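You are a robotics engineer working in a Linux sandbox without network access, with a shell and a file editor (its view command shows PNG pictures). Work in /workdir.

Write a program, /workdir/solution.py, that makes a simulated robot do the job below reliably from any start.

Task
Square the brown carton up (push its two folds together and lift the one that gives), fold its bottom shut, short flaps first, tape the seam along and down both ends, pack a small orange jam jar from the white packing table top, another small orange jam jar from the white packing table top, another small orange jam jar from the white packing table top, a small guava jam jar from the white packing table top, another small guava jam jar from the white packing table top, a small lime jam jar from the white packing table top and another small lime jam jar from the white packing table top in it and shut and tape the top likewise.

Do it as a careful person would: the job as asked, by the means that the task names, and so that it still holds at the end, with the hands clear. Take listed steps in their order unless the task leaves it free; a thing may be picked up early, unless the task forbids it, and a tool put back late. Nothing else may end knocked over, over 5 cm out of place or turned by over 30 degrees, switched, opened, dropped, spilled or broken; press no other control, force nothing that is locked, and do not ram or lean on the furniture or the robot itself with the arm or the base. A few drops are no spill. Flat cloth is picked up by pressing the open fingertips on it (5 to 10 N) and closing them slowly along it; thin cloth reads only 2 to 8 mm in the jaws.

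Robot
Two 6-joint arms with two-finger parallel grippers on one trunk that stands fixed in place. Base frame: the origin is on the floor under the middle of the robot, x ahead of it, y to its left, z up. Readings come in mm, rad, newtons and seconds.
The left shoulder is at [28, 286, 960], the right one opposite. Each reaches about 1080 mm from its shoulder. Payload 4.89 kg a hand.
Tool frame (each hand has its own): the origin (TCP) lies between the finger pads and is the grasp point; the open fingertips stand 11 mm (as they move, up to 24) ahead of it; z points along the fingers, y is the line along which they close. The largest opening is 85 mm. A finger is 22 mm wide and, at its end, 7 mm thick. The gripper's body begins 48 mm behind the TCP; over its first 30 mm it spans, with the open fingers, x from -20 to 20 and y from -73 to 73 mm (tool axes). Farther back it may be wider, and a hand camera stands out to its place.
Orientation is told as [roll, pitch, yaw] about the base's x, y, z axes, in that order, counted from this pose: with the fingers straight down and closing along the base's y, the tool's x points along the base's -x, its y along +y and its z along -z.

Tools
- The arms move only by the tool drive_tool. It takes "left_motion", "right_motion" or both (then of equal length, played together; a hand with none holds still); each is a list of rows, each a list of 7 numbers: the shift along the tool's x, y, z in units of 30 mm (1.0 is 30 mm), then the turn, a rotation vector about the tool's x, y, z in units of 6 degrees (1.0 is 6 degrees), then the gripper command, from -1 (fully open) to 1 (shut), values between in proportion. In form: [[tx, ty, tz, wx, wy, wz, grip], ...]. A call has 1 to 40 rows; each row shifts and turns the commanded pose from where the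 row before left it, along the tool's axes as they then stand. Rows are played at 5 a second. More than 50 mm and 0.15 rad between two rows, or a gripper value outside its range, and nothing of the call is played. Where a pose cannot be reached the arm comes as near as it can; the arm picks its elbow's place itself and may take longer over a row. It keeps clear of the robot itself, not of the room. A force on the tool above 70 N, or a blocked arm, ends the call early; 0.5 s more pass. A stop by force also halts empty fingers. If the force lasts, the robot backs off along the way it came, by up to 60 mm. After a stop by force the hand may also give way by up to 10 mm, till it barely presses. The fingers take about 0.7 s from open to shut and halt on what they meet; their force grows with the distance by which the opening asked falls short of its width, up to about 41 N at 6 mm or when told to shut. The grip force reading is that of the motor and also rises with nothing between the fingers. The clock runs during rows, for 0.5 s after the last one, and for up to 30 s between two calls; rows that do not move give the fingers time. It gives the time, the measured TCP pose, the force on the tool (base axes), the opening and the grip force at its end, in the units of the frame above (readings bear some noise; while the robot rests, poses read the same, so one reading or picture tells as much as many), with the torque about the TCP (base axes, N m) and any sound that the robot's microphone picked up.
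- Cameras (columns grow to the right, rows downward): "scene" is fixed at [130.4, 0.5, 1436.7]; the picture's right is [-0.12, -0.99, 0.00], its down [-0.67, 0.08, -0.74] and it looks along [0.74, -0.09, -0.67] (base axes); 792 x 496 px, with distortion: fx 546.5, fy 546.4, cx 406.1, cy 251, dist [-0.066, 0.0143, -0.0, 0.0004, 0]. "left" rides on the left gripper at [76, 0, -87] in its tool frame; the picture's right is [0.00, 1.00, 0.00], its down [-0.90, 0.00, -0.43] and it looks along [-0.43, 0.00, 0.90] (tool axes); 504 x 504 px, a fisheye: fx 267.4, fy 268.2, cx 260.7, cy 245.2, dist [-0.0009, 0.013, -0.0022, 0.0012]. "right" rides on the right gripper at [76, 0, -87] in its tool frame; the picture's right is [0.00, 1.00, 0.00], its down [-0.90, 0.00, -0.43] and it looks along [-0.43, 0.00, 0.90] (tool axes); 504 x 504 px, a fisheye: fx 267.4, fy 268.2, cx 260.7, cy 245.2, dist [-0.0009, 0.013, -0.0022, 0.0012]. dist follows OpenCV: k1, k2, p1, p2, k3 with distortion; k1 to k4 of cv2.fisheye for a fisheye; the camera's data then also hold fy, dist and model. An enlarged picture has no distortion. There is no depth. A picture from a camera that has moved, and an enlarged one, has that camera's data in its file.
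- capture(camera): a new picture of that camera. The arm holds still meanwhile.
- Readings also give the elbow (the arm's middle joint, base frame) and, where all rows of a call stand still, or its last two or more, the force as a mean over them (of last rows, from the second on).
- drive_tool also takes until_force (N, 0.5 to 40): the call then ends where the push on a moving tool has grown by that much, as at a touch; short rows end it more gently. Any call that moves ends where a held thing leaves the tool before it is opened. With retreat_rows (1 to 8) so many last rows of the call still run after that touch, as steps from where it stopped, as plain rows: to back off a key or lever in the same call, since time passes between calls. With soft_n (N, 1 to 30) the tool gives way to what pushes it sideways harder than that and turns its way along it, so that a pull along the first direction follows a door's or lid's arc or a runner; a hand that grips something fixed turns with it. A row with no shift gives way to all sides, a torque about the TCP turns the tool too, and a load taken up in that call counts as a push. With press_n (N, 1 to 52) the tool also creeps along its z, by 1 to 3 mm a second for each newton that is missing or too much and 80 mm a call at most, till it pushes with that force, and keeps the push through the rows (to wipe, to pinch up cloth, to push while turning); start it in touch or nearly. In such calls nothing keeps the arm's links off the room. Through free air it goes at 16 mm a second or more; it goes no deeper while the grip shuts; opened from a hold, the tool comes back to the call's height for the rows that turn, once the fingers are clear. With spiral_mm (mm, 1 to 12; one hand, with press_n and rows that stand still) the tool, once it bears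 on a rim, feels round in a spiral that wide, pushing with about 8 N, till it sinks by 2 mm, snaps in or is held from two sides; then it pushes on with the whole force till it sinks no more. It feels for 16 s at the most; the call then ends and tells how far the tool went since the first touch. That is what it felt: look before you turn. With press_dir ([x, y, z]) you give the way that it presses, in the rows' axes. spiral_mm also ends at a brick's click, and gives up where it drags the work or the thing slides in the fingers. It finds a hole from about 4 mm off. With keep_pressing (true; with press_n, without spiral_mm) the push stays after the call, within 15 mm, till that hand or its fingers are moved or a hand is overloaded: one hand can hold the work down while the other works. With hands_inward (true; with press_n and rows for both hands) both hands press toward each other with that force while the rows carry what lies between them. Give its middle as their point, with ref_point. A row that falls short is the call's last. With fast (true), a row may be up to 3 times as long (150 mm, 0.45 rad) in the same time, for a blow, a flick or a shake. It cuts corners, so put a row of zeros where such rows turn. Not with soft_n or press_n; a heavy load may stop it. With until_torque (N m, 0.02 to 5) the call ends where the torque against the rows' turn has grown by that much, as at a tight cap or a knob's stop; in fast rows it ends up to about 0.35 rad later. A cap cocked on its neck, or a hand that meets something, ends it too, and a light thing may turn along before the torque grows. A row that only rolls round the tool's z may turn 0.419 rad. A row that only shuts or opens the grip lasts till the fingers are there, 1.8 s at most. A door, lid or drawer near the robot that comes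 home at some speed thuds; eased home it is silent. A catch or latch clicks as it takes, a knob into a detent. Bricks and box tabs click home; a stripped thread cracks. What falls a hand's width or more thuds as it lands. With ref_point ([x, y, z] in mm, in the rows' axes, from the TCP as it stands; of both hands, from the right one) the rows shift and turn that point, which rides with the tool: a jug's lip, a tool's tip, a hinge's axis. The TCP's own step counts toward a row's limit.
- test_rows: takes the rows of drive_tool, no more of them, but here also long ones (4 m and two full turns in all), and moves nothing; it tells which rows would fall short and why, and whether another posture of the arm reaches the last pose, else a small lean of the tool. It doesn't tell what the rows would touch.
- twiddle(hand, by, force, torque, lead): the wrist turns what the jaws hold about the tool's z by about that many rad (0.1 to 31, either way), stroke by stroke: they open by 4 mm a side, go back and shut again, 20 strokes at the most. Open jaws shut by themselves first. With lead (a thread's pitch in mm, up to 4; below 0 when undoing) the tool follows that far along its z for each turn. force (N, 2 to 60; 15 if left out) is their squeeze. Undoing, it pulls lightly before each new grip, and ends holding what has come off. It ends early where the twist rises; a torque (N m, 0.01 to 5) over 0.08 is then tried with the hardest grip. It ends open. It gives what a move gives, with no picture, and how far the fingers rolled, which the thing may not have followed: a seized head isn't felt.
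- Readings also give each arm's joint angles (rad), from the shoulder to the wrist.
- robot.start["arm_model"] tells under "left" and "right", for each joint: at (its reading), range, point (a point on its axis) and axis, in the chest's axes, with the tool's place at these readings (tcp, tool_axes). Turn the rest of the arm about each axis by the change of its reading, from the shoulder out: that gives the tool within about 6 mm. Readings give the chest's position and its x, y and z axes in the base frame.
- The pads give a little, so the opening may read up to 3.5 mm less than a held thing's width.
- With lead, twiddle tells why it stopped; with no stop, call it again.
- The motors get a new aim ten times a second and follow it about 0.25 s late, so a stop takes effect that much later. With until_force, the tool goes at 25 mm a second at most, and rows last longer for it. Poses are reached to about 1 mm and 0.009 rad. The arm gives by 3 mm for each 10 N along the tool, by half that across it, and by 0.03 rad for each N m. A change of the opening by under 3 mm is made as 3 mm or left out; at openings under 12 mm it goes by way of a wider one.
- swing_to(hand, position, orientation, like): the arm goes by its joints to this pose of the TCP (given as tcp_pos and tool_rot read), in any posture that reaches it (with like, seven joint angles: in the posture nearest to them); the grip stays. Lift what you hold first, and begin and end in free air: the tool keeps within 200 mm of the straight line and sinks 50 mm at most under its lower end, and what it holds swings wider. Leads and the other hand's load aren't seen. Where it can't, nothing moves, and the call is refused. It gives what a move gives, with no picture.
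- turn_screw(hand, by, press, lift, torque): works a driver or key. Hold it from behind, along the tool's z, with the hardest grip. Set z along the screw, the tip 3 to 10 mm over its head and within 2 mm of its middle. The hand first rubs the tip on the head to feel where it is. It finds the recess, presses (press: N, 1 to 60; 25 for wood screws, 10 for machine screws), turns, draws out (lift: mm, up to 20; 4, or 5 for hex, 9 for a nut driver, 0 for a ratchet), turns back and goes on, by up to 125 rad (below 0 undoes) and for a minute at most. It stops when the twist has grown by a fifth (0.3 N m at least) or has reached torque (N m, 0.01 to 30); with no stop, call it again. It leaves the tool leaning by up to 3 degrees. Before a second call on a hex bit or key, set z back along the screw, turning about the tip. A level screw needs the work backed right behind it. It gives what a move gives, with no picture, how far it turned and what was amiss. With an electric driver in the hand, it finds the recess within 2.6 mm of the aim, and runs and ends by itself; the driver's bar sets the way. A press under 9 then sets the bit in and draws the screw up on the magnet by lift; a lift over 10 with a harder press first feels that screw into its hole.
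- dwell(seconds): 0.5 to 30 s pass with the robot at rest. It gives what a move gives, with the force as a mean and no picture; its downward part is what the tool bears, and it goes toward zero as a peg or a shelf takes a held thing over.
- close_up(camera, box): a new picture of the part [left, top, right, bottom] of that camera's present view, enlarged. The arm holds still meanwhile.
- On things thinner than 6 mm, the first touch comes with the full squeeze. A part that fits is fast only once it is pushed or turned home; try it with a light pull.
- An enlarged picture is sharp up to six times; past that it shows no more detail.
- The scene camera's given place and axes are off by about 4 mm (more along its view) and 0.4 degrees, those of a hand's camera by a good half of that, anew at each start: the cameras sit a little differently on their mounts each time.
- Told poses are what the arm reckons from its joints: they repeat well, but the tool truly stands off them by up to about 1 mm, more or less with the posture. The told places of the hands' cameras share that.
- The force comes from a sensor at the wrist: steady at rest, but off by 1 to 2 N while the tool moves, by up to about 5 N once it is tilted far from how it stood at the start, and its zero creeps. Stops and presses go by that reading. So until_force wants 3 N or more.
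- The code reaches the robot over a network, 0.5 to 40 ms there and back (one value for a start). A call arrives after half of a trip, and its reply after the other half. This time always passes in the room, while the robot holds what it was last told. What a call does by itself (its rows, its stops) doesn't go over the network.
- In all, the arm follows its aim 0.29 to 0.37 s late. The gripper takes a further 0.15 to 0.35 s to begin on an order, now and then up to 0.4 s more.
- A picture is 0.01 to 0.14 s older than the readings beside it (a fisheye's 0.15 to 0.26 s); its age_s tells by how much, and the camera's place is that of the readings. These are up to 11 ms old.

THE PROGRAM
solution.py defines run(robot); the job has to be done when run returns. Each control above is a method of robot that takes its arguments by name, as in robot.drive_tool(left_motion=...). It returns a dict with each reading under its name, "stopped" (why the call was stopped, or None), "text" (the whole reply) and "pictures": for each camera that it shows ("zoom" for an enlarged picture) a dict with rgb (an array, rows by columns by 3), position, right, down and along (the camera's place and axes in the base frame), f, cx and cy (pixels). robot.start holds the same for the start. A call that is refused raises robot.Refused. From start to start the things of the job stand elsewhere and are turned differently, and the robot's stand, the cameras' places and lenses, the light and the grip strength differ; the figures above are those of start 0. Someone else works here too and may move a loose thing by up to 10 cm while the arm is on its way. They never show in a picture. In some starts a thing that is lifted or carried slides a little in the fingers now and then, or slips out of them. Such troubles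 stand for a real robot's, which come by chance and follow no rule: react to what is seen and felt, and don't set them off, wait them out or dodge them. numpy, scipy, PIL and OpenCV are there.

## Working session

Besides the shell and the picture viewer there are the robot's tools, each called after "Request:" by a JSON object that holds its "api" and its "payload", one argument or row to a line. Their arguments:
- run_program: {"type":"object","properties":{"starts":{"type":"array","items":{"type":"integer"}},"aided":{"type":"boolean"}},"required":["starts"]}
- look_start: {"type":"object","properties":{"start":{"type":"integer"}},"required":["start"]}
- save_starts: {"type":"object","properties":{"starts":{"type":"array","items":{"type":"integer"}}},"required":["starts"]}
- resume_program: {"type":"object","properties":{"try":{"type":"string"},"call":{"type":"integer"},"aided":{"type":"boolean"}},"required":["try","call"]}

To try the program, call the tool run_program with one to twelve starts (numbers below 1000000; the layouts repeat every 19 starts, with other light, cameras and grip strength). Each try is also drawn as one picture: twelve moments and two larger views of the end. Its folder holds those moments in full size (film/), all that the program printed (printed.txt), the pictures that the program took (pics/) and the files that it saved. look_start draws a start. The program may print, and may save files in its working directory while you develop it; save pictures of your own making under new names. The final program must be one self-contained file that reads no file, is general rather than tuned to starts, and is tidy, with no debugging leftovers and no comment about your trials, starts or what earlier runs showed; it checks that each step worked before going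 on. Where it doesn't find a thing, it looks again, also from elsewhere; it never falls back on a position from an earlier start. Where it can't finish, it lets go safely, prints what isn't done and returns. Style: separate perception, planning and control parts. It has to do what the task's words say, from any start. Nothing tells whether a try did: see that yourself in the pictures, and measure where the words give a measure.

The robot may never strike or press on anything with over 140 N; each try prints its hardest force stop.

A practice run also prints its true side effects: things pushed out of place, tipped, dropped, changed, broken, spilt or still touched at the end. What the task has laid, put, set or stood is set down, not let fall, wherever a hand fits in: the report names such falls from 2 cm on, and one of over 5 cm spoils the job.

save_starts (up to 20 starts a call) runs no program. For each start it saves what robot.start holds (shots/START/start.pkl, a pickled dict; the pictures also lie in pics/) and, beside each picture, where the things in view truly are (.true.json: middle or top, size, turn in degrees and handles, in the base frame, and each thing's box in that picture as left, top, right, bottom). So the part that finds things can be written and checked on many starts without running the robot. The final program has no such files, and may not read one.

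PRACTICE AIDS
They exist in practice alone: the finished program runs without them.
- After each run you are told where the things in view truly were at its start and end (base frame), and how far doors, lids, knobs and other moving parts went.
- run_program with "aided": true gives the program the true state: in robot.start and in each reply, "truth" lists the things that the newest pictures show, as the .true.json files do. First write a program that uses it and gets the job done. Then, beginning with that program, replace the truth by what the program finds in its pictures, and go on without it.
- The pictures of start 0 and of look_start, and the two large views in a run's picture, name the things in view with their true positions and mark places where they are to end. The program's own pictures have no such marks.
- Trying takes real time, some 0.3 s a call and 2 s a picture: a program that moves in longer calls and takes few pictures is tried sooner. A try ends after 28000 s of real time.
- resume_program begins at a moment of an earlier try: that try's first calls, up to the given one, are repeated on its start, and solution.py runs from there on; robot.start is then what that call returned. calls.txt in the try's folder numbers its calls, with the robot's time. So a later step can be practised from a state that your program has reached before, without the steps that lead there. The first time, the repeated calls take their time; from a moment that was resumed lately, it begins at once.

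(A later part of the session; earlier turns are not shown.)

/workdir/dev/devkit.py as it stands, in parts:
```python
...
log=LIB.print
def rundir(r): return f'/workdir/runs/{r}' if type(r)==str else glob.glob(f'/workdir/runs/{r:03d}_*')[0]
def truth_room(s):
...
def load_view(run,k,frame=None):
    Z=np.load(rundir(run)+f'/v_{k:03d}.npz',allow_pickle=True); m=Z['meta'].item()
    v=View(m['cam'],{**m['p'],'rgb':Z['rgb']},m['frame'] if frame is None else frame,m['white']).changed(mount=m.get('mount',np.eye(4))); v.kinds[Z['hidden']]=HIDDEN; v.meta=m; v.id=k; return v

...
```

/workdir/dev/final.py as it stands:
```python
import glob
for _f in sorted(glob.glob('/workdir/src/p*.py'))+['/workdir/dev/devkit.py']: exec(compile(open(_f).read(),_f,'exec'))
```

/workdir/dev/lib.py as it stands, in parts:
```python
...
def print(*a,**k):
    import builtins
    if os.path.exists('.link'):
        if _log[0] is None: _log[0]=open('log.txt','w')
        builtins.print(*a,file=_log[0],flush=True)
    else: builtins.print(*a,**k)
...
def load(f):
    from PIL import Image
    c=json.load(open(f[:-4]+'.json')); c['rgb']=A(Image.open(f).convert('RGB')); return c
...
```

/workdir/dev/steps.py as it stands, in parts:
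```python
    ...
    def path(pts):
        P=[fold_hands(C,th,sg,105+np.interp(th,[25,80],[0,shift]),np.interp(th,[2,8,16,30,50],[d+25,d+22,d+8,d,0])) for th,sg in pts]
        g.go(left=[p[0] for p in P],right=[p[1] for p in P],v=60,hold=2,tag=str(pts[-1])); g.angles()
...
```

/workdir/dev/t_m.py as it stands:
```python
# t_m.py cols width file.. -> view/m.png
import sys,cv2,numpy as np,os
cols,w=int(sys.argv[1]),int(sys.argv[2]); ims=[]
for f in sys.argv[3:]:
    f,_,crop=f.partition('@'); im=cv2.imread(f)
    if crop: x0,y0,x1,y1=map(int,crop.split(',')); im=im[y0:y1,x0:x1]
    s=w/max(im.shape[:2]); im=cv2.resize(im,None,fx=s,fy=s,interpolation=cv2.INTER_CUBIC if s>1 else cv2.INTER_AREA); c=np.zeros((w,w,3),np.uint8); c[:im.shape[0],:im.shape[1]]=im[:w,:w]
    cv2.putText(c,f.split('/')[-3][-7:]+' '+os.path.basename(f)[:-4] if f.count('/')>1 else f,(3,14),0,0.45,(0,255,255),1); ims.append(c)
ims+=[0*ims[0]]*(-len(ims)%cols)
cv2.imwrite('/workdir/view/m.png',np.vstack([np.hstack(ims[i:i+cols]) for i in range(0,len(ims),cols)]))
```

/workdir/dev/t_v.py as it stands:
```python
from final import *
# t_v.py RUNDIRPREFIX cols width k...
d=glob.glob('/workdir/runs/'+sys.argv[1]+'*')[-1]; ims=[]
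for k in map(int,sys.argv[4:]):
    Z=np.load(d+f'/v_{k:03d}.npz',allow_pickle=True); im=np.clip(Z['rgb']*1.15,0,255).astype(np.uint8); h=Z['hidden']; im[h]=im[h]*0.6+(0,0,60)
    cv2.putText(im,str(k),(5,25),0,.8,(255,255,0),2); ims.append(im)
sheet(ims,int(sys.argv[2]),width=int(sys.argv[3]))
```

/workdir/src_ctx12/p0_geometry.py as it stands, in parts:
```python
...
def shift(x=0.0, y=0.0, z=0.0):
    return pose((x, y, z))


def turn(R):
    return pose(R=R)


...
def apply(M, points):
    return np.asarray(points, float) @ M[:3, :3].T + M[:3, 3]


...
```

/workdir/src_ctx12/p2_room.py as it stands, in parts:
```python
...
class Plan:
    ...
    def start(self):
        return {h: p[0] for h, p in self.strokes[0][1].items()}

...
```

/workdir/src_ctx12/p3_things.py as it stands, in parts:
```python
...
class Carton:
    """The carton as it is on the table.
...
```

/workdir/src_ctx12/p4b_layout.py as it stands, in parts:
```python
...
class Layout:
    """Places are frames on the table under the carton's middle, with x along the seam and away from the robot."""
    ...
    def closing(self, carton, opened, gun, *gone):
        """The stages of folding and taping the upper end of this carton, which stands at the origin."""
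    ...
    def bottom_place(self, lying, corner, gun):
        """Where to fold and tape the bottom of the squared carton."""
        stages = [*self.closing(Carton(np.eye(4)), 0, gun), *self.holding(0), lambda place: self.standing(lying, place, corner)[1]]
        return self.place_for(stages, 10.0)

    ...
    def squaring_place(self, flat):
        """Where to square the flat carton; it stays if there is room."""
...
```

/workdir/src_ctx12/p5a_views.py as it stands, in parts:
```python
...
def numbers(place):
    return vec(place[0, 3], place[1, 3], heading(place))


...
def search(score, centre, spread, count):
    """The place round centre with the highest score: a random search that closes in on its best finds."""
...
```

```bash
cd /workdir && for s in 38 42 51 55; do echo "--- $s"; grep -E '^(RETRY|TROUBLE|CRASH|FAULT|==)|tape v|loose|sounded|carton v|plan ' runs/055_start$s/log.txt | cut -c1-190 | sed -n '/== 2/,$p' | head -42; done
```

```text
--- 38
== 2 stand the carton bottom up @call 50 t=112
   plan stand the carton l table 29
   carton v22 q0.94 [295.  124.   93.3] moved [ 0.4 -0.   0.3] c88.5 [-0.1  0.8 -0.4  1.1] | err [ 0.1 -0.  -0.5] max 0.9 
FAULT site
== 3 fold the bottom shut and tape it @call 64 t=144
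   plan stand the carton l carton 102
   carton v26 q0.91 [324.2 109.3  93.6] moved [-0.7 15.8  8.7] c80.3 [-0.5  1.3 -0.3  0.3] | err [ 0.7 -0.1 -0.5] max 1.4 bw=100 lw=80 rw=80
   plan fold the short flaps pair -13
   carton v30 q0.90 [323.1 111.6  94.3] moved [2.4 0.9 0.6] c90.5 [97.  97.  -0.4  0.4] | err [-0.7 -0.2 -0.5] max 2.0 lbf=104 rbf=103
   plan fold the left flap l self 96
RETRY there is no room to fold the right flap ['close:205', 'fold:237', 'begin:76', 'choose:30']
   carton v33 q0.85 [337.  113.2  94.6] moved [  0.6 -14.    0.4] c90.6 [88.2 43.9  9.3 47.3] | err [-0.1 -0.7 -0.5] max 1.3 bbf=47 lbf=87 rbf=86
   plan fold the short flaps pair -13
   carton v37 q0.81 [329.6 113.1  96.5] moved [0.5 7.4 1.9] c89.9 [97.  97.  -0.5 50.2] | err [-0.8 -0.5 -0.5] max 1.9 bbf=49 lbf=104 rbf=103
   plan fold the left flap l self 96
RETRY there is no room to fold the right flap ['close:205', 'fold:237', 'begin:76', 'choose:30']
   carton v40 q0.88 [337.4 114.7  96.8] moved [ 0.7 -7.9  0.2] c89.8 [90.  89.8 91.2 90.8] | err [-0.2 -0.2 -0.5] max 0.9 bbf=49 lbf=87 rbf=86
   plan fold the left flap l self 96
RETRY there is no room to fold the right flap ['close:205', 'fold:237', 'begin:76', 'choose:30']
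   carton v43 q0.87 [344.  115.   96.7] moved [-0.5 -6.5 -0.1] c89.7 [86.8 69.9 91.1 50.4] | err [-0.5 -0.4 -0.5] max 1.1 bbf=50 btf=2 lbf=87 rbf=87
   plan fold the left flap l self 96
RETRY there is no room to fold the right flap ['close:205', 'fold:237', 'begin:76', 'choose:30']
   carton v46 q0.89 [350.  115.7  96.5] moved [-0.1 -6.1 -0.2] c89.6 [72.  70.  91.5 50.3] | err [ 0.1 -0.8 -0.5] max 1.4 bbf=50 btf=3 lbf=87 rbf=87
   plan fold the left flap l self 96
TROUBLE there is no room to fold the right flap ['persist:40', 'close:205', 'fold:237', 'begin:76', 'choose:30']
--- 42
== 2 stand the carton bottom up @call 50 t=139
   plan stand the carton l self 19
   carton v22 q0.90 [355.2 142.5 103.8] moved [-1.2  0.1  0.6] c87.9 [0.9 0.8 0.1 0.9] | err [-1.4 -1.1 -0. ] max 2.5 bw=92 lw=88 rw=88
FAULT site
== 3 fold the bottom shut and tape it @call 64 t=178
   plan stand the carton l self 100
   carton v26 q0.58 [398.2 127.8  95.9] moved [-0.8  1.9  0.7] c87.5 [1.1 2.5 3.2 1.6] | err [ -0.7 -12.3  -0. ] max 24.8 bw=99 lw=81 rw=81
   carton v28 q0.88 [386.7 126.1 102.6] moved [-1.4 13.5  7.4] c81.3 [0.8 0.8 0.4 0.4] | err [-1.3 -0.6 -0. ] max 1.6 bw=99 lw=81 rw=81
   plan fold the short flaps pair -13
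   carton v32 q0.88 [391.9 112.8 103.3] moved [-14.1  -2.2   0.7] c90.1 [97. 97.  1. -1.] | err [-3.  -2.2 -0. ] max 4.3 lbf=100 rbf=103
   plan fold the left flap l self 97
   plan fold the right flap r reach 3
   carton v33 q0.80 [399.3 115.8 103.9] moved [ 1.2 -7.8  0.6] c89.8 [90.  90.  90.1 90.1] | err [-1.9 -3.5 -0. ] max 5.5 fbf=87
   plan take the gun l table 7
FAULT gun
   plan take the gun l table 7
FAULT hold
RETRY injected ['close:210']
   carton v41 q0.87 [400.1 117.5 106.6] moved [ 1.5 -1.3  2.7] c89.7 [88.3 90.4 91.9 92.1] | err [-2.5 -1.6 -0. ] max 3.3 bbf=52 fbf=50 lbf=87 rbf=87
   plan fold the left flap l self 97
RETRY there is no room to fold the right flap ['close:205', 'fold:237', 'begin:76', 'choose:30']
   carton v44 q0.91 [404.7 118.  106.6] moved [-0.9 -4.5 -0. ] c89.3 [88.9 85.8 50.  51.7] | err [-1.7 -0.8 -0. ] max 2.2 bbf=52 fbf=50 lbf=87 rbf=87
   plan fold the left flap l self 97
RETRY there is no room to fold the right flap ['close:205', 'fold:237', 'begin:76', 'choose:30']
   carton v47 q0.92 [410.1 118.7 106.6] moved [-0.8 -5.4  0. ] c89.4 [89.3 85.7 50.  52. ] | err [-2.  -0.8 -0. ] max 2.5 bbf=52 fbf=50 lbf=87 rbf=87
   plan fold the left flap l self 97
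RETRY there is no room to fold the right flap ['close:205', 'fold:237', 'begin:76', 'choose:30']
   carton v50 q0.92 [414.8 119.4 106.5] moved [-0.6 -4.7 -0.1] c89.5 [89.6 85.8 49.8 52.3] | err [-1.7 -1.  -0. ] max 2.4 bbf=52 fbf=50 lbf=87 rbf=87
   plan fold the left flap l self 97
TROUBLE there is no room to fold the right flap ['persist:40', 'close:205', 'fold:237', 'begin:76', 'choose:30']
--- 51
== 2 stand the carton bottom up @call 52 t=123
   plan stand the carton l self 15
   carton v22 q0.88 [232.2 267.7 128.7] moved [4.1 0.3 0.5] c87.7 [-1.3  1.3 -1.2  3.1] | err [ 1.2  0.5 -2.5] max 3.9 bw=92 lw=88 rw=88
FAULT site
== 3 fold the bottom shut and tape it @call 67 t=168
   plan stand the carton l self 98
   carton v26 q0.78 [242.8 214.3 113.5] moved [0.7 7.4 3.3] c84.7 [-0.3 -0.2 -2.4  1.7] | err [ 0.7  0.5 -2.5] max 4.7 bw=95 lw=85 rw=85
   plan fold the short flaps pair -13
   carton v30 q0.85 [246.5 213.8 114.4] moved [-1.9 -3.2  0.9] c89.2 [97.  97.  -3.4  3.9] | err [ 0.3 -0.4 -2.5] max 4.7 lbf=104 rbf=105
   plan fold the left flap l self 96
   plan fold the right flap r carton 77
   carton v31 q0.81 [272.1 225.2 111.4] moved [ -0.2 -28.   -3. ] c88.8 [90.  90.  90.1 90. ] | err [ 0.4 -2.1 -0.5] max 3.3 bbf=19 bw=92 fbf=3 lbf=76 rw=88
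   plan take the gun l table 6
FAULT gun
   plan take the gun l table 6
FAULT hold
RETRY injected ['close:210']
   carton v39 q0.88 [260.7 211.  106.1] moved [-9.1 15.9 -5.3] c87.9 [90.  90.5 94.  94.2] | err [ 0.6  0.8 -0.5] max 1.6 bbf=18 bw=92 lbf=74 lw=88 rbf=87 rw=88
   plan fold the left flap l self 96
   plan fold the right flap r lim6 101
   carton v40 q0.77 [287.6 218.3 103. ] moved [ -0.5 -27.9  -3. ] c88.3 [90.  90.  89.9 90. ] | err [ 1.1 -1.5 -0.5] max 2.4 bbf=19 bw=92 fbf=3 lbf=75 rw=88
   plan take the gun l table 6
   plan tape l table 89
   sounded False
   carton v46 q0.80 [268.7 278.6 107. ] moved [63.   4.8  3.9] c82.8 [90.1 90.  90.8 90. ] | err [16.6  0.9 -0.5] max 64.7 bbf=-20 bw=98 fbf=-13 lbf=62 lw=82 rbf=71 rw=88
   tape v48 False 14 18 100 33 23 24 100 87 114 102 115 57 41 51 26 12 9 7 3 1 13 12 8
RETRY the tape does not run from end to end ['close:221']
   carton v51 q0.86 [268.3 278.4 107.5] moved [-0.1  0.5  0.5] c82.1 [ 82.7  93.6 106.4 103.1] | err [ 0.6 -0.4 -0.5] max 1.7 bbf=-20 bw=98 fbf=-13 lbf=62 lw=82 rbf=71 rw=82
   plan fold the left flap l self 96
   plan fold the right flap r leaflet 63
   carton v52 q0.61 [457.3 302.3 122.3] moved [ -34.  -187.5   14.8] c87.0 [90.  90.  89.9 90. ] | err [ 7.9  5.  -1.2] max 38.2 bbf=-32 bw=99 rbf=74 rw=81
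   carton v53 q0.41 [408.5 381.2 133.5] moved [  55.9 -164.6   25.9] c91.3 [90.  90.  90.  90.1] | err [29.1 -9.4 -0.5] max 51.3 bbf=-32 bw=99 rbf=74 rw=81
   carton v54 q0.51 [403.5 307.4 131.4] moved [ -13.  -137.7   23.9] c88.0 [90.  90.  90.  89.9] | err [12.1 21.6 -0.5] max 85.9 bbf=-32 bw=99 rbf=74 rw=81
   plan take the gun l table 7
RETRY there is no room to tape ['close:210', 'lay_tape:312', 'begin:76', 'choose:30']
   carton v60 q0.39 [397.2 393.  129.1] moved [ 68.4 -51.9  -2.3] c98.2 [90.1 90.1 87.9 88.2] | err [ 60.4 -18.2  -0.5] max 121.5 bbf=-32 bw=99 fbf=-13 lbf=61 lw=81 rbf=72 rw=81
   carton v62 q0.71 [453.9 293.9 104.1] moved [-43.5 -28.9 -27.3] c80.8 [ 60.6  68.9 108.3 105.6] | err [ 0.8  0.7 -0.5] max 1.5 bbf=-32 bw=99 fbf=-13 lbf=61 lw=81 rbf=72 rw=81
   carton v64 q0.74 [453.9 293.9 103.9] moved [-43.5 -28.9 -27.5] c80.9 [ 60.7  69.2 109.9 106.1] | err [ 0.8  0.8 -0.5] max 1.8 bbf=-32 bw=99 fbf=-13 lbf=61 lw=81 rbf=72 rw=81
   plan fold the left flap l reach 86
   plan fold the right flap r leaflet 50
   carton v65 q0.44 [463.3 368.7 100. ] moved [ 70.3 -27.1  -3.9] c93.9 [90.  90.  89.8 90. ] | err [  6.4 -30.3  -0.5] max 86.7 fbf=-9 lbf=59 rbf=71 rw=88
   carton v66 q0.47 [402.2 299.1 113.8] moved [17.5 48.9  9.9] c88.2 [90.  90.  90.1 90. ] | err [ -0.3 -53.4  -0.5] max 53.6 fbf=-9 lbf=59 rbf=71 rw=88
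--- 55
== 2 stand the carton bottom up @call 62 t=148
   plan stand the carton l table 29
   carton v27 q0.92 [355.4 123.6  93.7] moved [ 0.1 -0.4  0.7] c88.1 [-0.3  1.4 -0.2  1. ] | err [ 0.2 -0.  -0.1] max 0.9 bw=92 lw=88 rw=88
FAULT site
== 3 fold the bottom shut and tape it @call 76 t=184
   plan stand the carton l carton 102
   carton v31 q0.87 [384.6 108.5  93.5] moved [-1.4 15.3  8.5] c80.9 [-0.8  1.6 -0.2  0.8] | err [ 0.4 -0.1 -0.1] max 0.6 bw=99 lw=81 rw=81
   plan fold the short flaps pair -13
   carton v35 q0.85 [383.4 111.8  94. ] moved [3.4 1.  0.5] c90.2 [97.  97.  -0.9  0.4] | err [-0.4  0.5 -0.1] max 2.1 lbf=105 rbf=103
   plan fold the left flap l self 96
RETRY there is no room to fold the right flap ['close:205', 'fold:237', 'begin:76', 'choose:30']
   carton v38 q0.91 [391.5 111.5  94.5] moved [-0.9 -8.1  0.5] c90.6 [88.  67.6  0.7 46.9] | err [-0.7 -1.1 -0.1] max 1.9 bbf=47 lbf=87 rbf=86
   plan fold the short flaps pair -13
   carton v42 q0.84 [381.6 112.4  96.4] moved [1.7 9.8 1.9] c89.9 [97.  97.  -1.3 49.2] | err [-0.6 -0.5 -0.1] max 1.3 bbf=50 lbf=105 rbf=104
   plan fold the left flap l self 96
RETRY there is no room to fold the right flap ['close:205', 'fold:237', 'begin:76', 'choose:30']
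   carton v45 q0.87 [388.  111.6  97. ] moved [-1.5 -6.2  0.6] c89.6 [90.  89.6 91.  91.5] | err [-0.6 -0.7 -0.1] max 1.8 bbf=50 lbf=87 rbf=86
   plan fold the left flap l self 96
RETRY there is no room to fold the right flap ['close:205', 'fold:237', 'begin:76', 'choose:30']
   carton v48 q0.91 [392.7 111.2  96.8] moved [-1.  -4.7 -0.2] c89.7 [86.7 70.6 90.8 50.8] | err [-0.8 -0.6 -0.1] max 1.3 bbf=50 lbf=87 rbf=87
   plan fold the left flap l self 96
RETRY there is no room to fold the right flap ['close:205', 'fold:237', 'begin:76', 'choose:30']
   carton v51 q0.91 [396.8 110.9  96.8] moved [-0.8 -4.1  0. ] c89.4 [86.9 77.9 90.8 51.4] | err [-0.9 -0.7 -0.1] max 1.3 bbf=50 lbf=87 rbf=87
   plan fold the left flap l self 96
TROUBLE there is no room to fold the right flap ['persist:40', 'close:205', 'fold:237', 'begin:76', 'choose:30']
```

```bash
cd /workdir && sed -n '/carton v26/,/carton v31/p' runs/055_start51/log.txt | cut -c1-170; echo; sed -n '/carton v26/,/carton v33/p' runs/055_start42/log.txt | cut -c1-170 | tail -24
```

```text
   carton v26 q0.78 [242.8 214.3 113.5] moved [0.7 7.4 3.3] c84.7 [-0.3 -0.2 -2.4  1.7] | err [ 0.7  0.5 -2.5] max 4.7 bw=95 lw=85 rw=85
   plan fold the short flaps pair -13
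[82]  L 177,365,291 f0,1,0 g0 R 299,136,288 f-0,0,0 g85 
   stayed v29 True q0.81 d3.8
[87] lower L 184,349,229 f-0,0,0 g0 R 296,141,224 f-0,0,0 g85 
[88] fold L 214,283,174 f-1,2,4 g0 R 265,214,177 f0,0,3 g85 
[89] bridge R 262,222,152 f1,-0,5 g85 
[90] leave L 196,320,251 f0,1,-0 g0 
[91]  L 139,109,333 f-0,-0,-0 g0 
   carton v30 q0.85 [246.5 213.8 114.4] moved [-1.9 -3.2  0.9] c89.2 [97.  97.  -3.4  3.9] | err [ 0.3 -0.4 -2.5] max 4.7 lbf=104 rbf=105
   jars v30 7->7 seen 
   plan fold the left flap l self 96
[93]  L 122,158,307 f1,-0,-0 g0 
[95] lower L 142,167,246 f0,1,0 g0 
[96] fold L 202,194,198 f-7,-1,31 g0 
[97] press L 202,194,197 f-9,-3,45 g0 R 262,222,151 f6,4,-1 g85 
[98] release R 262,222,249 f0,-0,-0 g85 
   plan fold the right flap r carton 77
[99]  R 343,312,308 f1,-0,0 g50 
[101] lower R 328,305,245 f0,-0,1 g50 
[102] fold R 253,272,182 f1,1,2 g50 
[103] hold L 200,192,176 f-15,-7,1 g0 R 230,277,181 f14,11,9 g50 
[104] leave L 158,175,253 f-0,0,-0 g0 
[105]  L 187,198,371 f0,0,-0 g0 
   carton v31 q0.81 [272.1 225.2 111.4] moved [ -0.2 -28.   -3. ] c88.8 [90.  90.  90.1 90. ] | err [ 0.4 -2.1 -0.5] max 3.3 bbf=19 bw=92 fbf=3 lbf=76 rw=88

   plan fold the short flaps pair -13
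[83]  L 352,286,292 f1,0,0 g0 R 434,9,297 f1,-1,0 g85 
   stayed v31 True q0.90 d0.8
[88] lower L 355,270,229 f0,-0,0 g0 R 427,36,237 f1,-1,0 g85 
[89] fold L 372,197,176 f2,-0,6 g0 R 408,121,176 f2,-1,3 g85 
[90] bridge R 407,129,153 f0,-1,4 g85 
[91] leave L 362,238,252 f1,0,0 g0 
[92]  L 258,56,333 f1,-1,-0 g0 
   carton v32 q0.88 [391.9 112.8 103.3] moved [-14.1  -2.2   0.7] c90.1 [97. 97.  1. -1.] | err [-3.  -2.2 -0. ] max 4.3 lbf=100 rbf=103
   jars v32 7->7 seen l2
   plan fold the left flap l self 97
[94]  L 261,81,308 f0,-1,0 g0 
[96] lower L 282,86,247 f1,-1,0 g0 
[97] fold L 348,102,190 f4,-0,12 g0 
[98] press L 348,102,183 f3,-0,14 g0 
[99] release L 348,102,183 f1,-1,15 g0 R 406,129,249 f0,-0,-0 g85 
   plan fold the right flap r reach 3
[100]  L 348,101,183 f1,-1,14 g0 R 492,187,310 f-0,-0,0 g50 
[102] lower L 348,101,183 f2,-1,15 g0 R 486,186,246 f0,-0,0 g50 
[103] fold L 348,102,183 f2,-0,14 g0 R 403,166,185 f-1,-2,4 g51 
[104] hold L 347,101,183 f-0,-1,14 g0 R 384,175,180 f2,-1,5 g52 
[105] leave L 299,90,254 f2,-1,0 g0 
[106]  L 332,116,372 f2,-0,0 g0 
   carton v33 q0.80 [399.3 115.8 103.9] moved [ 1.2 -7.8  0.6] c89.8 [90.  90.  90.1 90.1] | err [-1.9 -3.5 -0. ] max 5.5 fbf=87
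```

```bash
cd /workdir && export OMP_NUM_THREADS=1 OPENBLAS_NUM_THREADS=1; rm -f view/m.png; python dev/t_v.py 055_start51 3 490 25 26 29 30 31 38
```

```text
(no output)
```

View /workdir/view/m.png

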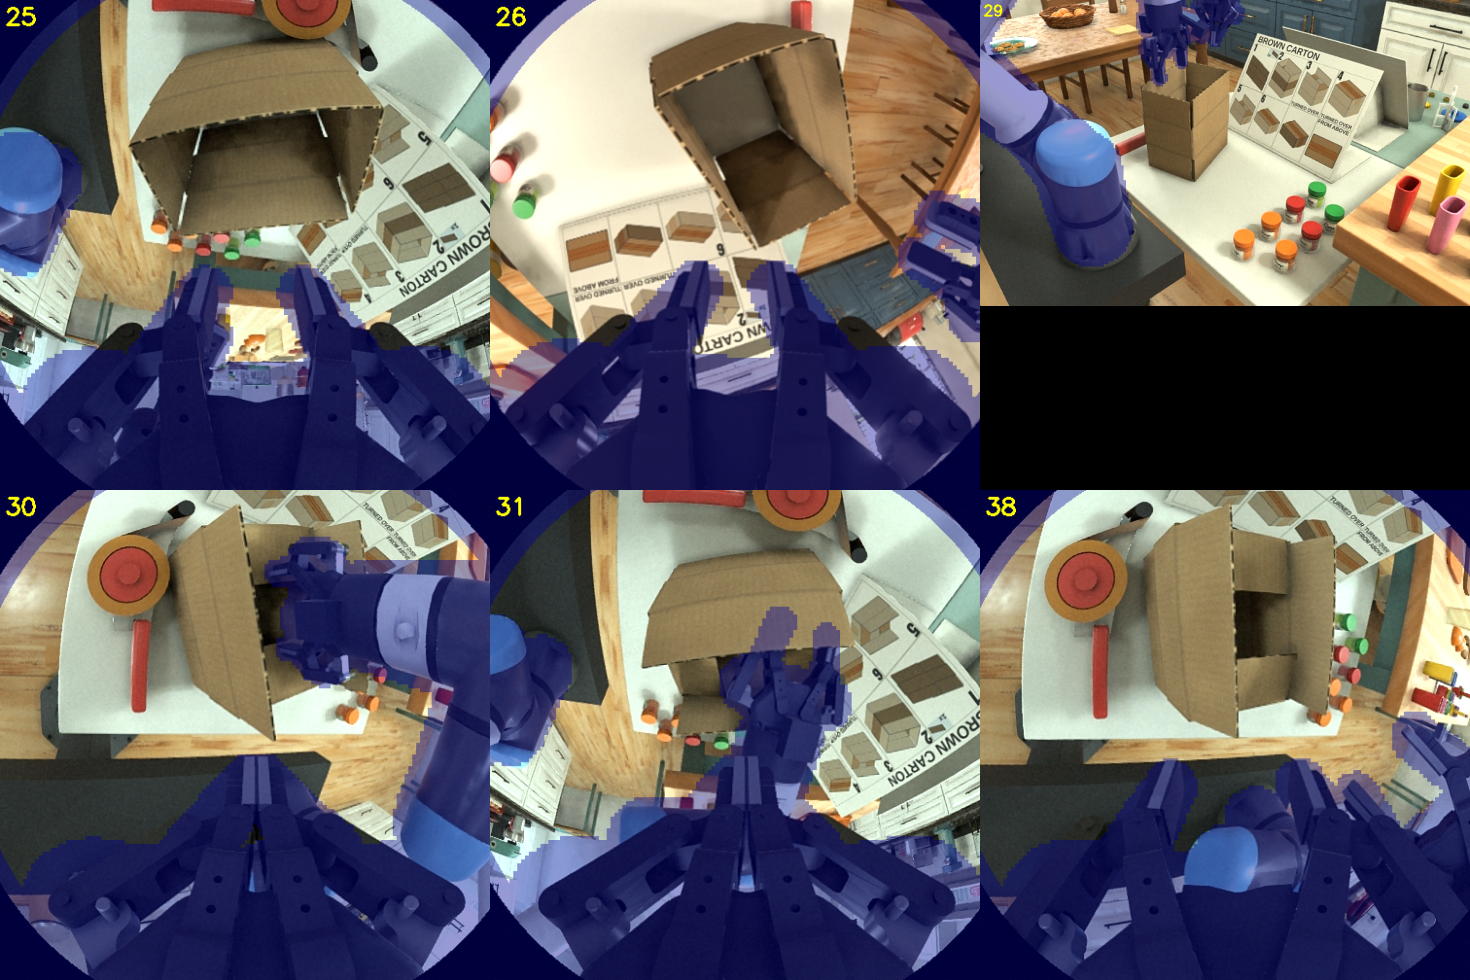

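```bash
cd /workdir && export OMP_NUM_THREADS=1 OPENBLAS_NUM_THREADS=1; cat > /tmp/a.py <<'E'
import sys; sys.path.insert(0,'/workdir/dev')
from final import *
for k in (22,26,30,31):
    e,loose,ids,T=pickle.load(open(rundir('055_start51')+f'/c_{k:03d}.pkl','rb')); F=load_view('055_start51',k).meta['frame']
    print(k,[(n[13:] or 'front',apply(inv(F),t['centre']).round(0).tolist(),t.get('tilt')) for n,t in T.items() if type(n)==str and 'carton' in n and ('wall' in n or n=='brown carton' or 'top flap' in n)])
E
python /tmp/a.py; grep -h 'carton v' runs/05[0-5]_*/log.txt | grep -oE 'err \[[^]]*\]' | awk '{gsub(/[\[\]]/," "); print $NF}' | sort -n | uniq -c | awk '$2<-1 || $2>1' | tr '\n' ';'; grep -H 'carton v' runs/05[0-5]_*/log.txt | grep -E 'err \[[^]]* -[12]\.[0-9 ]\]' | cut -c1-150 | head; echo; for f in runs/05[0-4]_*/log.txt; do grep -E '\] press L' $f | grep -v ' R .* g6' | sed -E 's/.*press L [^ ]* f([^ ]*).*/\1/' | tr '\n' ' '; done
cat > solution.py <<'P'
def run(robot):
    for c in ('left','right','scene'): robot.capture(camera=c)
    robot.close_up(camera='scene',box=[200,40,460,300])
    print([(t['name'],t['centre'],t.get('now'),t.get('tilt')) for t in robot.start.get('truth',[]) if 'carton' in t['name']])
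P
sed -n 94,98p runs/055_start51/calls.txt | cut -c1-120
```

```text
22 [('front', [292.0, 310.0, 116.0], 89), ('left wall', [300.0, 183.0, 116.0], None), ('back wall', [176.0, 224.0, 118.0], None), ('left top flap', [305.0, 251.0, 75.0], None), ('back top flap', [418.0, 265.0, 146.0], None), ('right wall', [166.0, 351.0, 118.0], None)]
26 [('front', [312.0, 237.0, 115.0], 88), ('left wall', [287.0, 116.0, 117.0], None), ('back wall', [176.0, 191.0, 119.0], None), ('left top flap', [299.0, 183.0, 41.0], None), ('right wall', [200.0, 311.0, 117.0], None)]
30 [('front', [312.0, 243.0, 115.0], 89), ('left wall', [291.0, 116.0, 117.0], None), ('right wall', [202.0, 310.0, 117.0], None), ('back wall', [181.0, 184.0, 119.0], None)]
31 [('front', [338.0, 249.0, 115.0], 90), ('right wall', [230.0, 323.0, 115.0], None), ('back wall', [204.0, 199.0, 115.0], None), ('right top flap', [230.0, 323.0, 40.0], None)]
      1 -42.9;      1 -42.8;      1 -42.6;      1 -25.1;      1 -16.3;      1 -16.;      1 -14.6;      1 -14.2;      1 -7.4;      1 -6.3;      1 -4.8;      3 -2.5;      1 -2.4;      1 -2.2;      1 -2.1;     15 -1.2;      1 1.2;      1 1.3;      2 1.4;      1 1.6;      2 1.7;      1 1.8;      1 2.;      1 2.1;      1 2.2;      2 2.3;      2 2.5;      1 4.1;runs/050_start13/log.txt:   carton v14 q0.91 [297.3 175.3   5.2] moved [-4.3 -3.5  5.1] c2.0 [-4.3  0.   1.9 -2.6] | err [-0.1 -0.1 -2.4] max 11.8 bw=
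runs/051_start13/log.txt:   carton v13 q0.94 [297.8 174.9   5.2] moved [-0.2 -0.1 -0.8] c2.1 [-0.3  0.   0.8 -0.9] | err [ 0.2 -0.1 -2.1] max 11.3 bw=
runs/051_start4/log.txt:   carton v38 q0.87 [399.9 140.4  69.9] moved [-0.7 -0.1 -0.2] c90.3 [90.  90.  90.2 90. ] | err [ 0.3 -0.5 -1.2] max 1.8 
runs/052_start1/log.txt:   carton v22 q0.90 [313.9 129.6  92.6] moved [ 0.6 -4.  -2.5] c92.3 [-0.6  1.2  1.3 -0.2] | err [ 0.7  0.3 -1. ] max 1.9 
runs/052_start1/log.txt:   carton v26 q0.86 [314.3 130.8  93.3] moved [ 1.1 -0.4  0.7] c90.1 [97.  97.   0.3 -0.7] | err [-0.2 -0.5 -1. ] max 1.6 lbf=
runs/052_start1/log.txt:   carton v27 q0.93 [320.7 131.2  93.7] moved [ 0.1 -6.4  0.3] c89.7 [90.  90.  90.1 90. ] | err [-0.4 -0.4 -1. ] max 1.4 
runs/052_start1/log.txt:   carton v33 q0.78 [321.2 133.6  94.2] moved [ 2.3 -0.7  0.5] c90.6 [90.  90.  88.5 87.6] | err [-0.2  0.9 -1. ] max 2.7 btf=
runs/052_start1/log.txt:   carton v43 q0.85 [309.3 127.9  94.5] moved [-0.8  0.8 -0.7] c90.4 [0.1 0.7 2.3 1. ] | err [ 0.1  1.2 -1.2] max 2.0 
runs/052_start1/log.txt:   carton v48 q0.88 [309.9 126.4  94.1] moved [-1.5 -0.5 -0.3] c90.0 [-51.  -52.4   2.3   3.4] | err [-0.   0.6 -1.2] max 1.8 
runs/052_start1/log.txt:   carton v53 q0.77 [308.2 126.1  94.1] moved [-0.2  1.6 -0. ] c90.1 [-49.6 -54.6 -45.7 -46.4] | err [-0.7  1.6 -1.2] max 2.5 

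1,0,14 -1,2,18 1,-1,15 -0,-1,18 1,1,15 1,2,10 1,3,12 0,0,15 1,1,16 -2,-0,16 2,-0,15 0,-1,14 2,-1,16 3,3,15 3,5,16 2,2,13 1,2,11 2,1,13 1,0,15 2,3,16 2,0,13 4,2,12 2,-2,16 0,-0,19 -1,-1,16 -1,-0,16 -1,1,18 -1,2,14 2,0,14 -0,0,13 2,-0,15 1,-0,16 -0,-1,15 -1,0,16 -1,0,16 2,3,17 1,1,10 0,2,12 -1,0,11 -2,2,10 -2,1,9 94 217.4 s test_rows
95 220.7 s drive_tool
96 225.3 s drive_tool
97 226.5 s drive_tool
98 228.1 s drive_tool
```

Request:
{"api": "resume_program", "payload": {
  "try": "055_start51",
  "call": 96,
  "aided": true
}}

```text
start 51: the program crashed; ended at 225 s after 4 calls; force stops 0; side effects: parcel left bottom is still touched; parcel back bottom is still touched; parcel right bottom is still touched; picture: runs/056_start51/film.png
truly, at the start (base frame, mm): brown carton middle [390.0, -285.0, 742.0], turned -90.0 degrees; small orange jam jar middle [278.0, -593.0, 766.0], turned -101.0 degrees; brown carton inside top [353.0, -285.0, 813.0], turned -90.0 degrees; small orange jam jar middle [317.0, -668.0, 766.0], turned -90.0 degrees; small orange jam jar middle [356.0, -593.0, 766.0], turned -79.0 degrees; small guava jam jar middle [395.0, -668.0, 766.0], turned -101.0 degrees; small guava jam jar middle [434.0, -593.0, 766.0], turned -90.0 degrees; small lime jam jar middle [512.0, -593.0, 766.0], turned -101.0 degrees; small lime jam jar middle [473.0, -668.0, 766.0], turned -79.0 degrees; red tape gun middle [414.0, -83.0, 769.0], turned 5.0 degrees; brown carton left top flap middle [465.0, -250.0, 748.0], turned to 0.0 degrees (shut 90.0, open 0.0); brown carton left wall middle [390.0, -250.0, 748.0], turned to 2.0 degrees (shut 90.0, open 0.0); brown carton back bottom flap middle [311.0, -425.0, 751.0], turned to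 0.0 degrees (shut 90.0, open 0.0); brown carton back wall middle [390.0, -425.0, 751.0], turned to 178.0 degrees (shut 90.0, open 0.0); brown carton right bottom flap middle [315.0, -460.0, 744.0], turned to -0.0 degrees (shut 90.0, open 0.0); brown carton right wall middle [390.0, -460.0, 744.0], turned to 2.0 degrees (shut 90.0, open 0.0)
truly, at the end (base frame, mm): brown carton middle [461.0, -309.0, 853.0], turned 25.0 degrees; small orange jam jar middle [278.0, -593.0, 766.0], turned -101.0 degrees; brown carton inside top [431.0, -245.0, 890.0], turned 25.0 degrees; small orange jam jar middle [317.0, -668.0, 766.0], turned -90.0 degrees; small orange jam jar middle [356.0, -593.0, 766.0], turned -79.0 degrees; small guava jam jar middle [395.0, -668.0, 766.0], turned -101.0 degrees; small guava jam jar middle [434.0, -593.0, 766.0], turned -90.0 degrees; small lime jam jar middle [512.0, -593.0, 766.0], turned -101.0 degrees; small lime jam jar middle [473.0, -668.0, 766.0], turned -79.0 degrees; brown carton back bottom flap middle [413.0, -205.0, 919.0], turned to 51.3 degrees (shut 90.0, open 0.0); brown carton right bottom flap middle [497.0, -214.0, 884.0], turned to 103.3 degrees (shut 90.0, open 0.0); brown carton left bottom flap middle [366.0, -275.0, 885.0], turned to 102.5 degrees (shut 90.0, open 0.0); brown carton front bottom flap middle [461.0, -310.0, 932.0], turned to 0.0 degrees (shut 90.0, open 0.0); brown carton back wall middle [401.0, -179.0, 854.0], turned to 90.3 degrees (shut 90.0, open 0.0); brown carton right wall middle [528.0, -199.0, 853.0], turned to 89.7 degrees (shut 90.0, open 0.0); brown carton left wall middle [334.0, -289.0, 853.0], turned to 89.7 degrees (shut 90.0, open 0.0)
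truly, parts that move: brown carton left top flap turns from 90 (shut) to 0 (open) degrees: 0 at the start, 0 to 0 on the way, 0 at the end; brown carton left wall turns from 90 (shut) to 0 (open) degrees: 2 at the start, 2 to 135 on the way, 89.7 at the end; brown carton back bottom flap turns from 90 (shut) to 0 (open) degrees: 0 at the start, 0 to 51.3 on the way, 51.3 at the end; brown carton back wall turns from 90 (shut) to 0 (open) degrees: 178 at the start, 45 to 178 on the way, 90.3 at the end; brown carton right bottom flap turns from 90 (shut) to 0 (open) degrees: -0 at the start, -0 to 105.3 on the way, 103.3 at the end; brown carton right wall turns from 90 (shut) to 0 (open) degrees: 2 at the start, 2 to 135 on the way, 89.7 at the end; brown carton back top flap turns from 90 (shut) to 0 (open) degrees: 0 at the start, 0 to 0 on the way, 0 at the end; brown carton right top flap turns from 90 (shut) to 0 (open) degrees: -0 at the start, -0 to -0 on the way, -0 at the end
Traceback (most recent call last):
  File "solution.py", line 4, in run
    print([(t['name'],t['centre'],t.get('now'),t.get('tilt')) for t in robot.start.get('truth',[]) if 'carton' in t['name']])
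                      ~^^^^^^^^^^
KeyError: 'centre'
```

```bash
cd /workdir && export OMP_NUM_THREADS=1 OPENBLAS_NUM_THREADS=1; ls runs/056_start51/pics | grep png | tail -5; rm -f view/m.png; python dev/t_m.py 2 700 $(ls runs/056_start51/pics/*.png | tail -4)
```

```text
118_left.png
119_right.png
120_scene.png
121_zoom.png
```

View /workdir/view/m.png

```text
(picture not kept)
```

```bash
cd /workdir && export OMP_NUM_THREADS=1 OPENBLAS_NUM_THREADS=1; python - <<'E'
import re,glob,numpy as np
rows=[]
for f in sorted(glob.glob('/workdir/runs/05[0-5]_*/log.txt')):
    L=open(f).read().split('\n')
    for i,l in enumerate(L):
        if 'plan fold the left flap' in l:
            seg=L[i:i+16]; g=lambda tag,h,n=0:[re.search(h+r' \S+ f(\S+)',x) for x in seg if re.match(r'\[\d+\] '+tag+' ',x)]
            def fz(tag,h,n=0):
                m=g(tag,h); 
                return int(m[n][1].split(',')[2]) if len(m)>n and m[n] else None
            rows.append((fz('fold','L'),fz('press','L'),fz('fold','R',1),fz('hold','R'),fz('leave','R')))
for j,n in enumerate(('Lfold','Lpress','Rfold','hold','held')):
    v=[r[j] for r in rows if r[j] is not None]; print(n,len(v),sorted(v))
E
grep -h -A1 'plan stand the carton' runs/05[0-4]_*/log.txt >/dev/null; for f in runs/05[0-4]_*/log.txt; do sed -n '/== 2/,/== 3/p' $f | grep 'carton v' | tail -1 | grep -oE 'moved \[[^]]*\] c[0-9.]+' ; done | tr '\n' ';'
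cat > dev/t_tol.py <<'E'
import sys,time; sys.path.insert(0,'/workdir/dev')
from final import *
for s in map(int,sys.argv[1:]):
    F,room,gun,flat,jars=truth_room(s); L=Layout(room); goal,_=L.squaring_place(flat); lying=Carton(goal@shift(115),None,85).lying
    place,m=L.bottom_place(lying,85,gun); S=L.closing(Carton(np.eye(4)),0,gun); N=['clear','alone','past','right','left','short','turns']
    def at(p):
        v=[st(p) for st in S]; k=int(np.argmin(v)); return f'{v[k]:.0f}{N[k][0] if v[k]<0 else ""}'
    builtins.print(s,numbers(place).round(0),f'{m:.0f}','| turn',*[at(place@turn(rz(a))) for a in (-9,-6,-3,3,6,9)],'| y',*[at(place@shift(0,y)) for y in (-20,-10,10,20)],'| x',*[at(place@shift(x)) for x in (-15,15)],flush=True)
E
(python dev/t_tol.py 0 1 2 3 4 5 6 7 8 9 > /tmp/o1 2>&1 & python dev/t_tol.py 10 11 12 13 14 15 16 17 18 > /tmp/o2 2>&1; wait); echo; cat /tmp/o1 /tmp/o2
```

```text
Lfold 61 [-1, 0, 0, 0, 0, 1, 1, 2, 3, 3, 3, 3, 4, 4, 4, 5, 5, 5, 5, 5, 6, 6, 6, 6, 6, 6, 6, 6, 6, 6, 6, 6, 6, 6, 7, 7, 7, 8, 8, 8, 8, 8, 9, 9, 9, 9, 9, 9, 10, 10, 10, 10, 10, 11, 11, 12, 12, 12, 14, 19, 31]
Lpress 61 [0, 0, 0, 0, 9, 10, 10, 10, 11, 11, 12, 12, 12, 12, 12, 13, 13, 13, 13, 13, 13, 14, 14, 14, 14, 14, 14, 15, 15, 15, 15, 15, 15, 15, 15, 15, 15, 15, 16, 16, 16, 16, 16, 16, 16, 16, 16, 16, 16, 16, 17, 17, 17, 18, 18, 18, 18, 19, 19, 20, 45]
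Rfold 45 [0, 0, 1, 2, 2, 2, 3, 3, 4, 4, 4, 4, 4, 4, 4, 5, 5, 5, 5, 5, 5, 5, 5, 5, 5, 5, 5, 5, 5, 5, 5, 6, 6, 6, 6, 6, 6, 6, 6, 6, 6, 6, 7, 7, 8]
hold 43 [2, 2, 5, 7, 8, 8, 8, 8, 9, 9, 9, 9, 9, 10, 10, 10, 10, 10, 11, 11, 11, 11, 11, 11, 12, 12, 12, 12, 12, 12, 13, 13, 14, 14, 14, 15, 15, 15, 16, 16, 16, 16, 18]
held 37 [8, 8, 9, 9, 9, 9, 10, 10, 10, 10, 10, 11, 11, 11, 11, 12, 12, 12, 12, 12, 12, 12, 13, 13, 13, 14, 15, 15, 15, 15, 16, 16, 16, 16, 16, 17, 18]
moved [-1.1 -5.5  0.3] c86.4;moved [-0.1 -0.2 -0. ] c84.4;moved [-0.4 -0.   0. ] c84.4;moved [ 0.6 -4.5 -2. ] c91.1;moved [0.  0.1 0. ] c84.7;moved [ 0.3  0.1 -0. ] c84.3;moved [-0.1 -0.3  0. ] c79.8;moved [-1.2  2.3  0.7] c87.0;moved [-0.3  1.6  0.9] c88.2;moved [-0.2  0.1 -0. ] c84.5;moved [-0.9  3.   0.3] c88.5;moved [ 0.6 -4.  -2.5] c92.3;moved [ 0.2 -2.4 -1.3] c89.9;moved [-0.  -2.3 -1.8] c90.4;moved [-0.8  0.1 -1.5] c89.6;moved [-1.2 -0.4 -0.9] c89.7;moved [0.7 1.5 0.5] c88.4;moved [-0.6 -1.6 -1.9] c90.6;moved [-2.1  0.3  0.1] c88.2;moved [  0.  -11.6   5.7] c82.9;
0 [340. 108.  85.] 10 | turn 9 10 10 8 -2r -19r | y 10 10 10 10 | x 10 5
1 [310. 129.  95.] 10 | turn 10 9 9 8 6 3 | y 10 10 10 10 | x 10 10
2 [430. 128.  95.] 10 | turn 10 10 10 9 1 -19r | y 10 10 10 10 | x 10 6
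3 [430. 108.  85.] 10 | turn 9 10 10 7 -3r -19r | y 10 10 10 10 | x 10 4
4 [400. 129.  95.] 9 | turn 10 10 10 1 -19r -19r | y 1 5 10 10 | x 9 -3r
5 [370. 118. 105.] 9 | turn 10 10 9 3 -19r -19r | y 2 7 9 9 | x 9 -1r
6 [370. 108.  95.] 9 | turn 10 10 10 2 -19r -19r | y 2 7 9 9 | x 9 -2r
7 [370. 109.  95.] 10 | turn 10 10 10 8 -2r -19r | y 10 10 10 10 | x 10 4
8 [280. 228. 110.] 8 | turn -15a -10a -4a 5 3 1 | y -3a 0 -0c -9c | x 2 6
9 [400. 138. 105.] 10 | turn 9 9 9 8 5 2 | y 9 10 10 10 | x 10 10
10 [460. 108.  95.] 10 | turn 10 10 10 8 5 1 | y -6c 4 10 10 | x 10 10
11 [400. 138. 105.] 10 | turn 8 9 10 7 4 2 | y 8 9 10 10 | x 9 9
12 [340. 138. 105.] 9 | turn 9 9 10 6 -0r -19r | y 4 8 9 10 | x 8 3
13 [267. 233. 108.] 2 | turn -26a -20a -7a -4t -8t -10t | y -12a -3a -8c -10c | x -11t -2c
14 [340. 138. 105.] 10 | turn 9 9 9 8 5 2 | y 9 10 10 10 | x 10 10
15 [460. 138. 105.] 9 | turn 9 9 9 9 6 3 | y 10 10 10 10 | x 10 9
16 [280. 266. 110.] 9 | turn 2 4 8 5 2 -3t | y 6 9 -1t -11t | x -4t 9
17 [430. 108.  85.] 9 | turn -10s 5 9 -1r -19r -21r | y 3 6 10 10 | x 10 -5r
18 [280. 216. 110.] 3 | turn -6a -2t -0a 5 -2t -7t | y -1a 1 5 -4c | x -9t -5c
```

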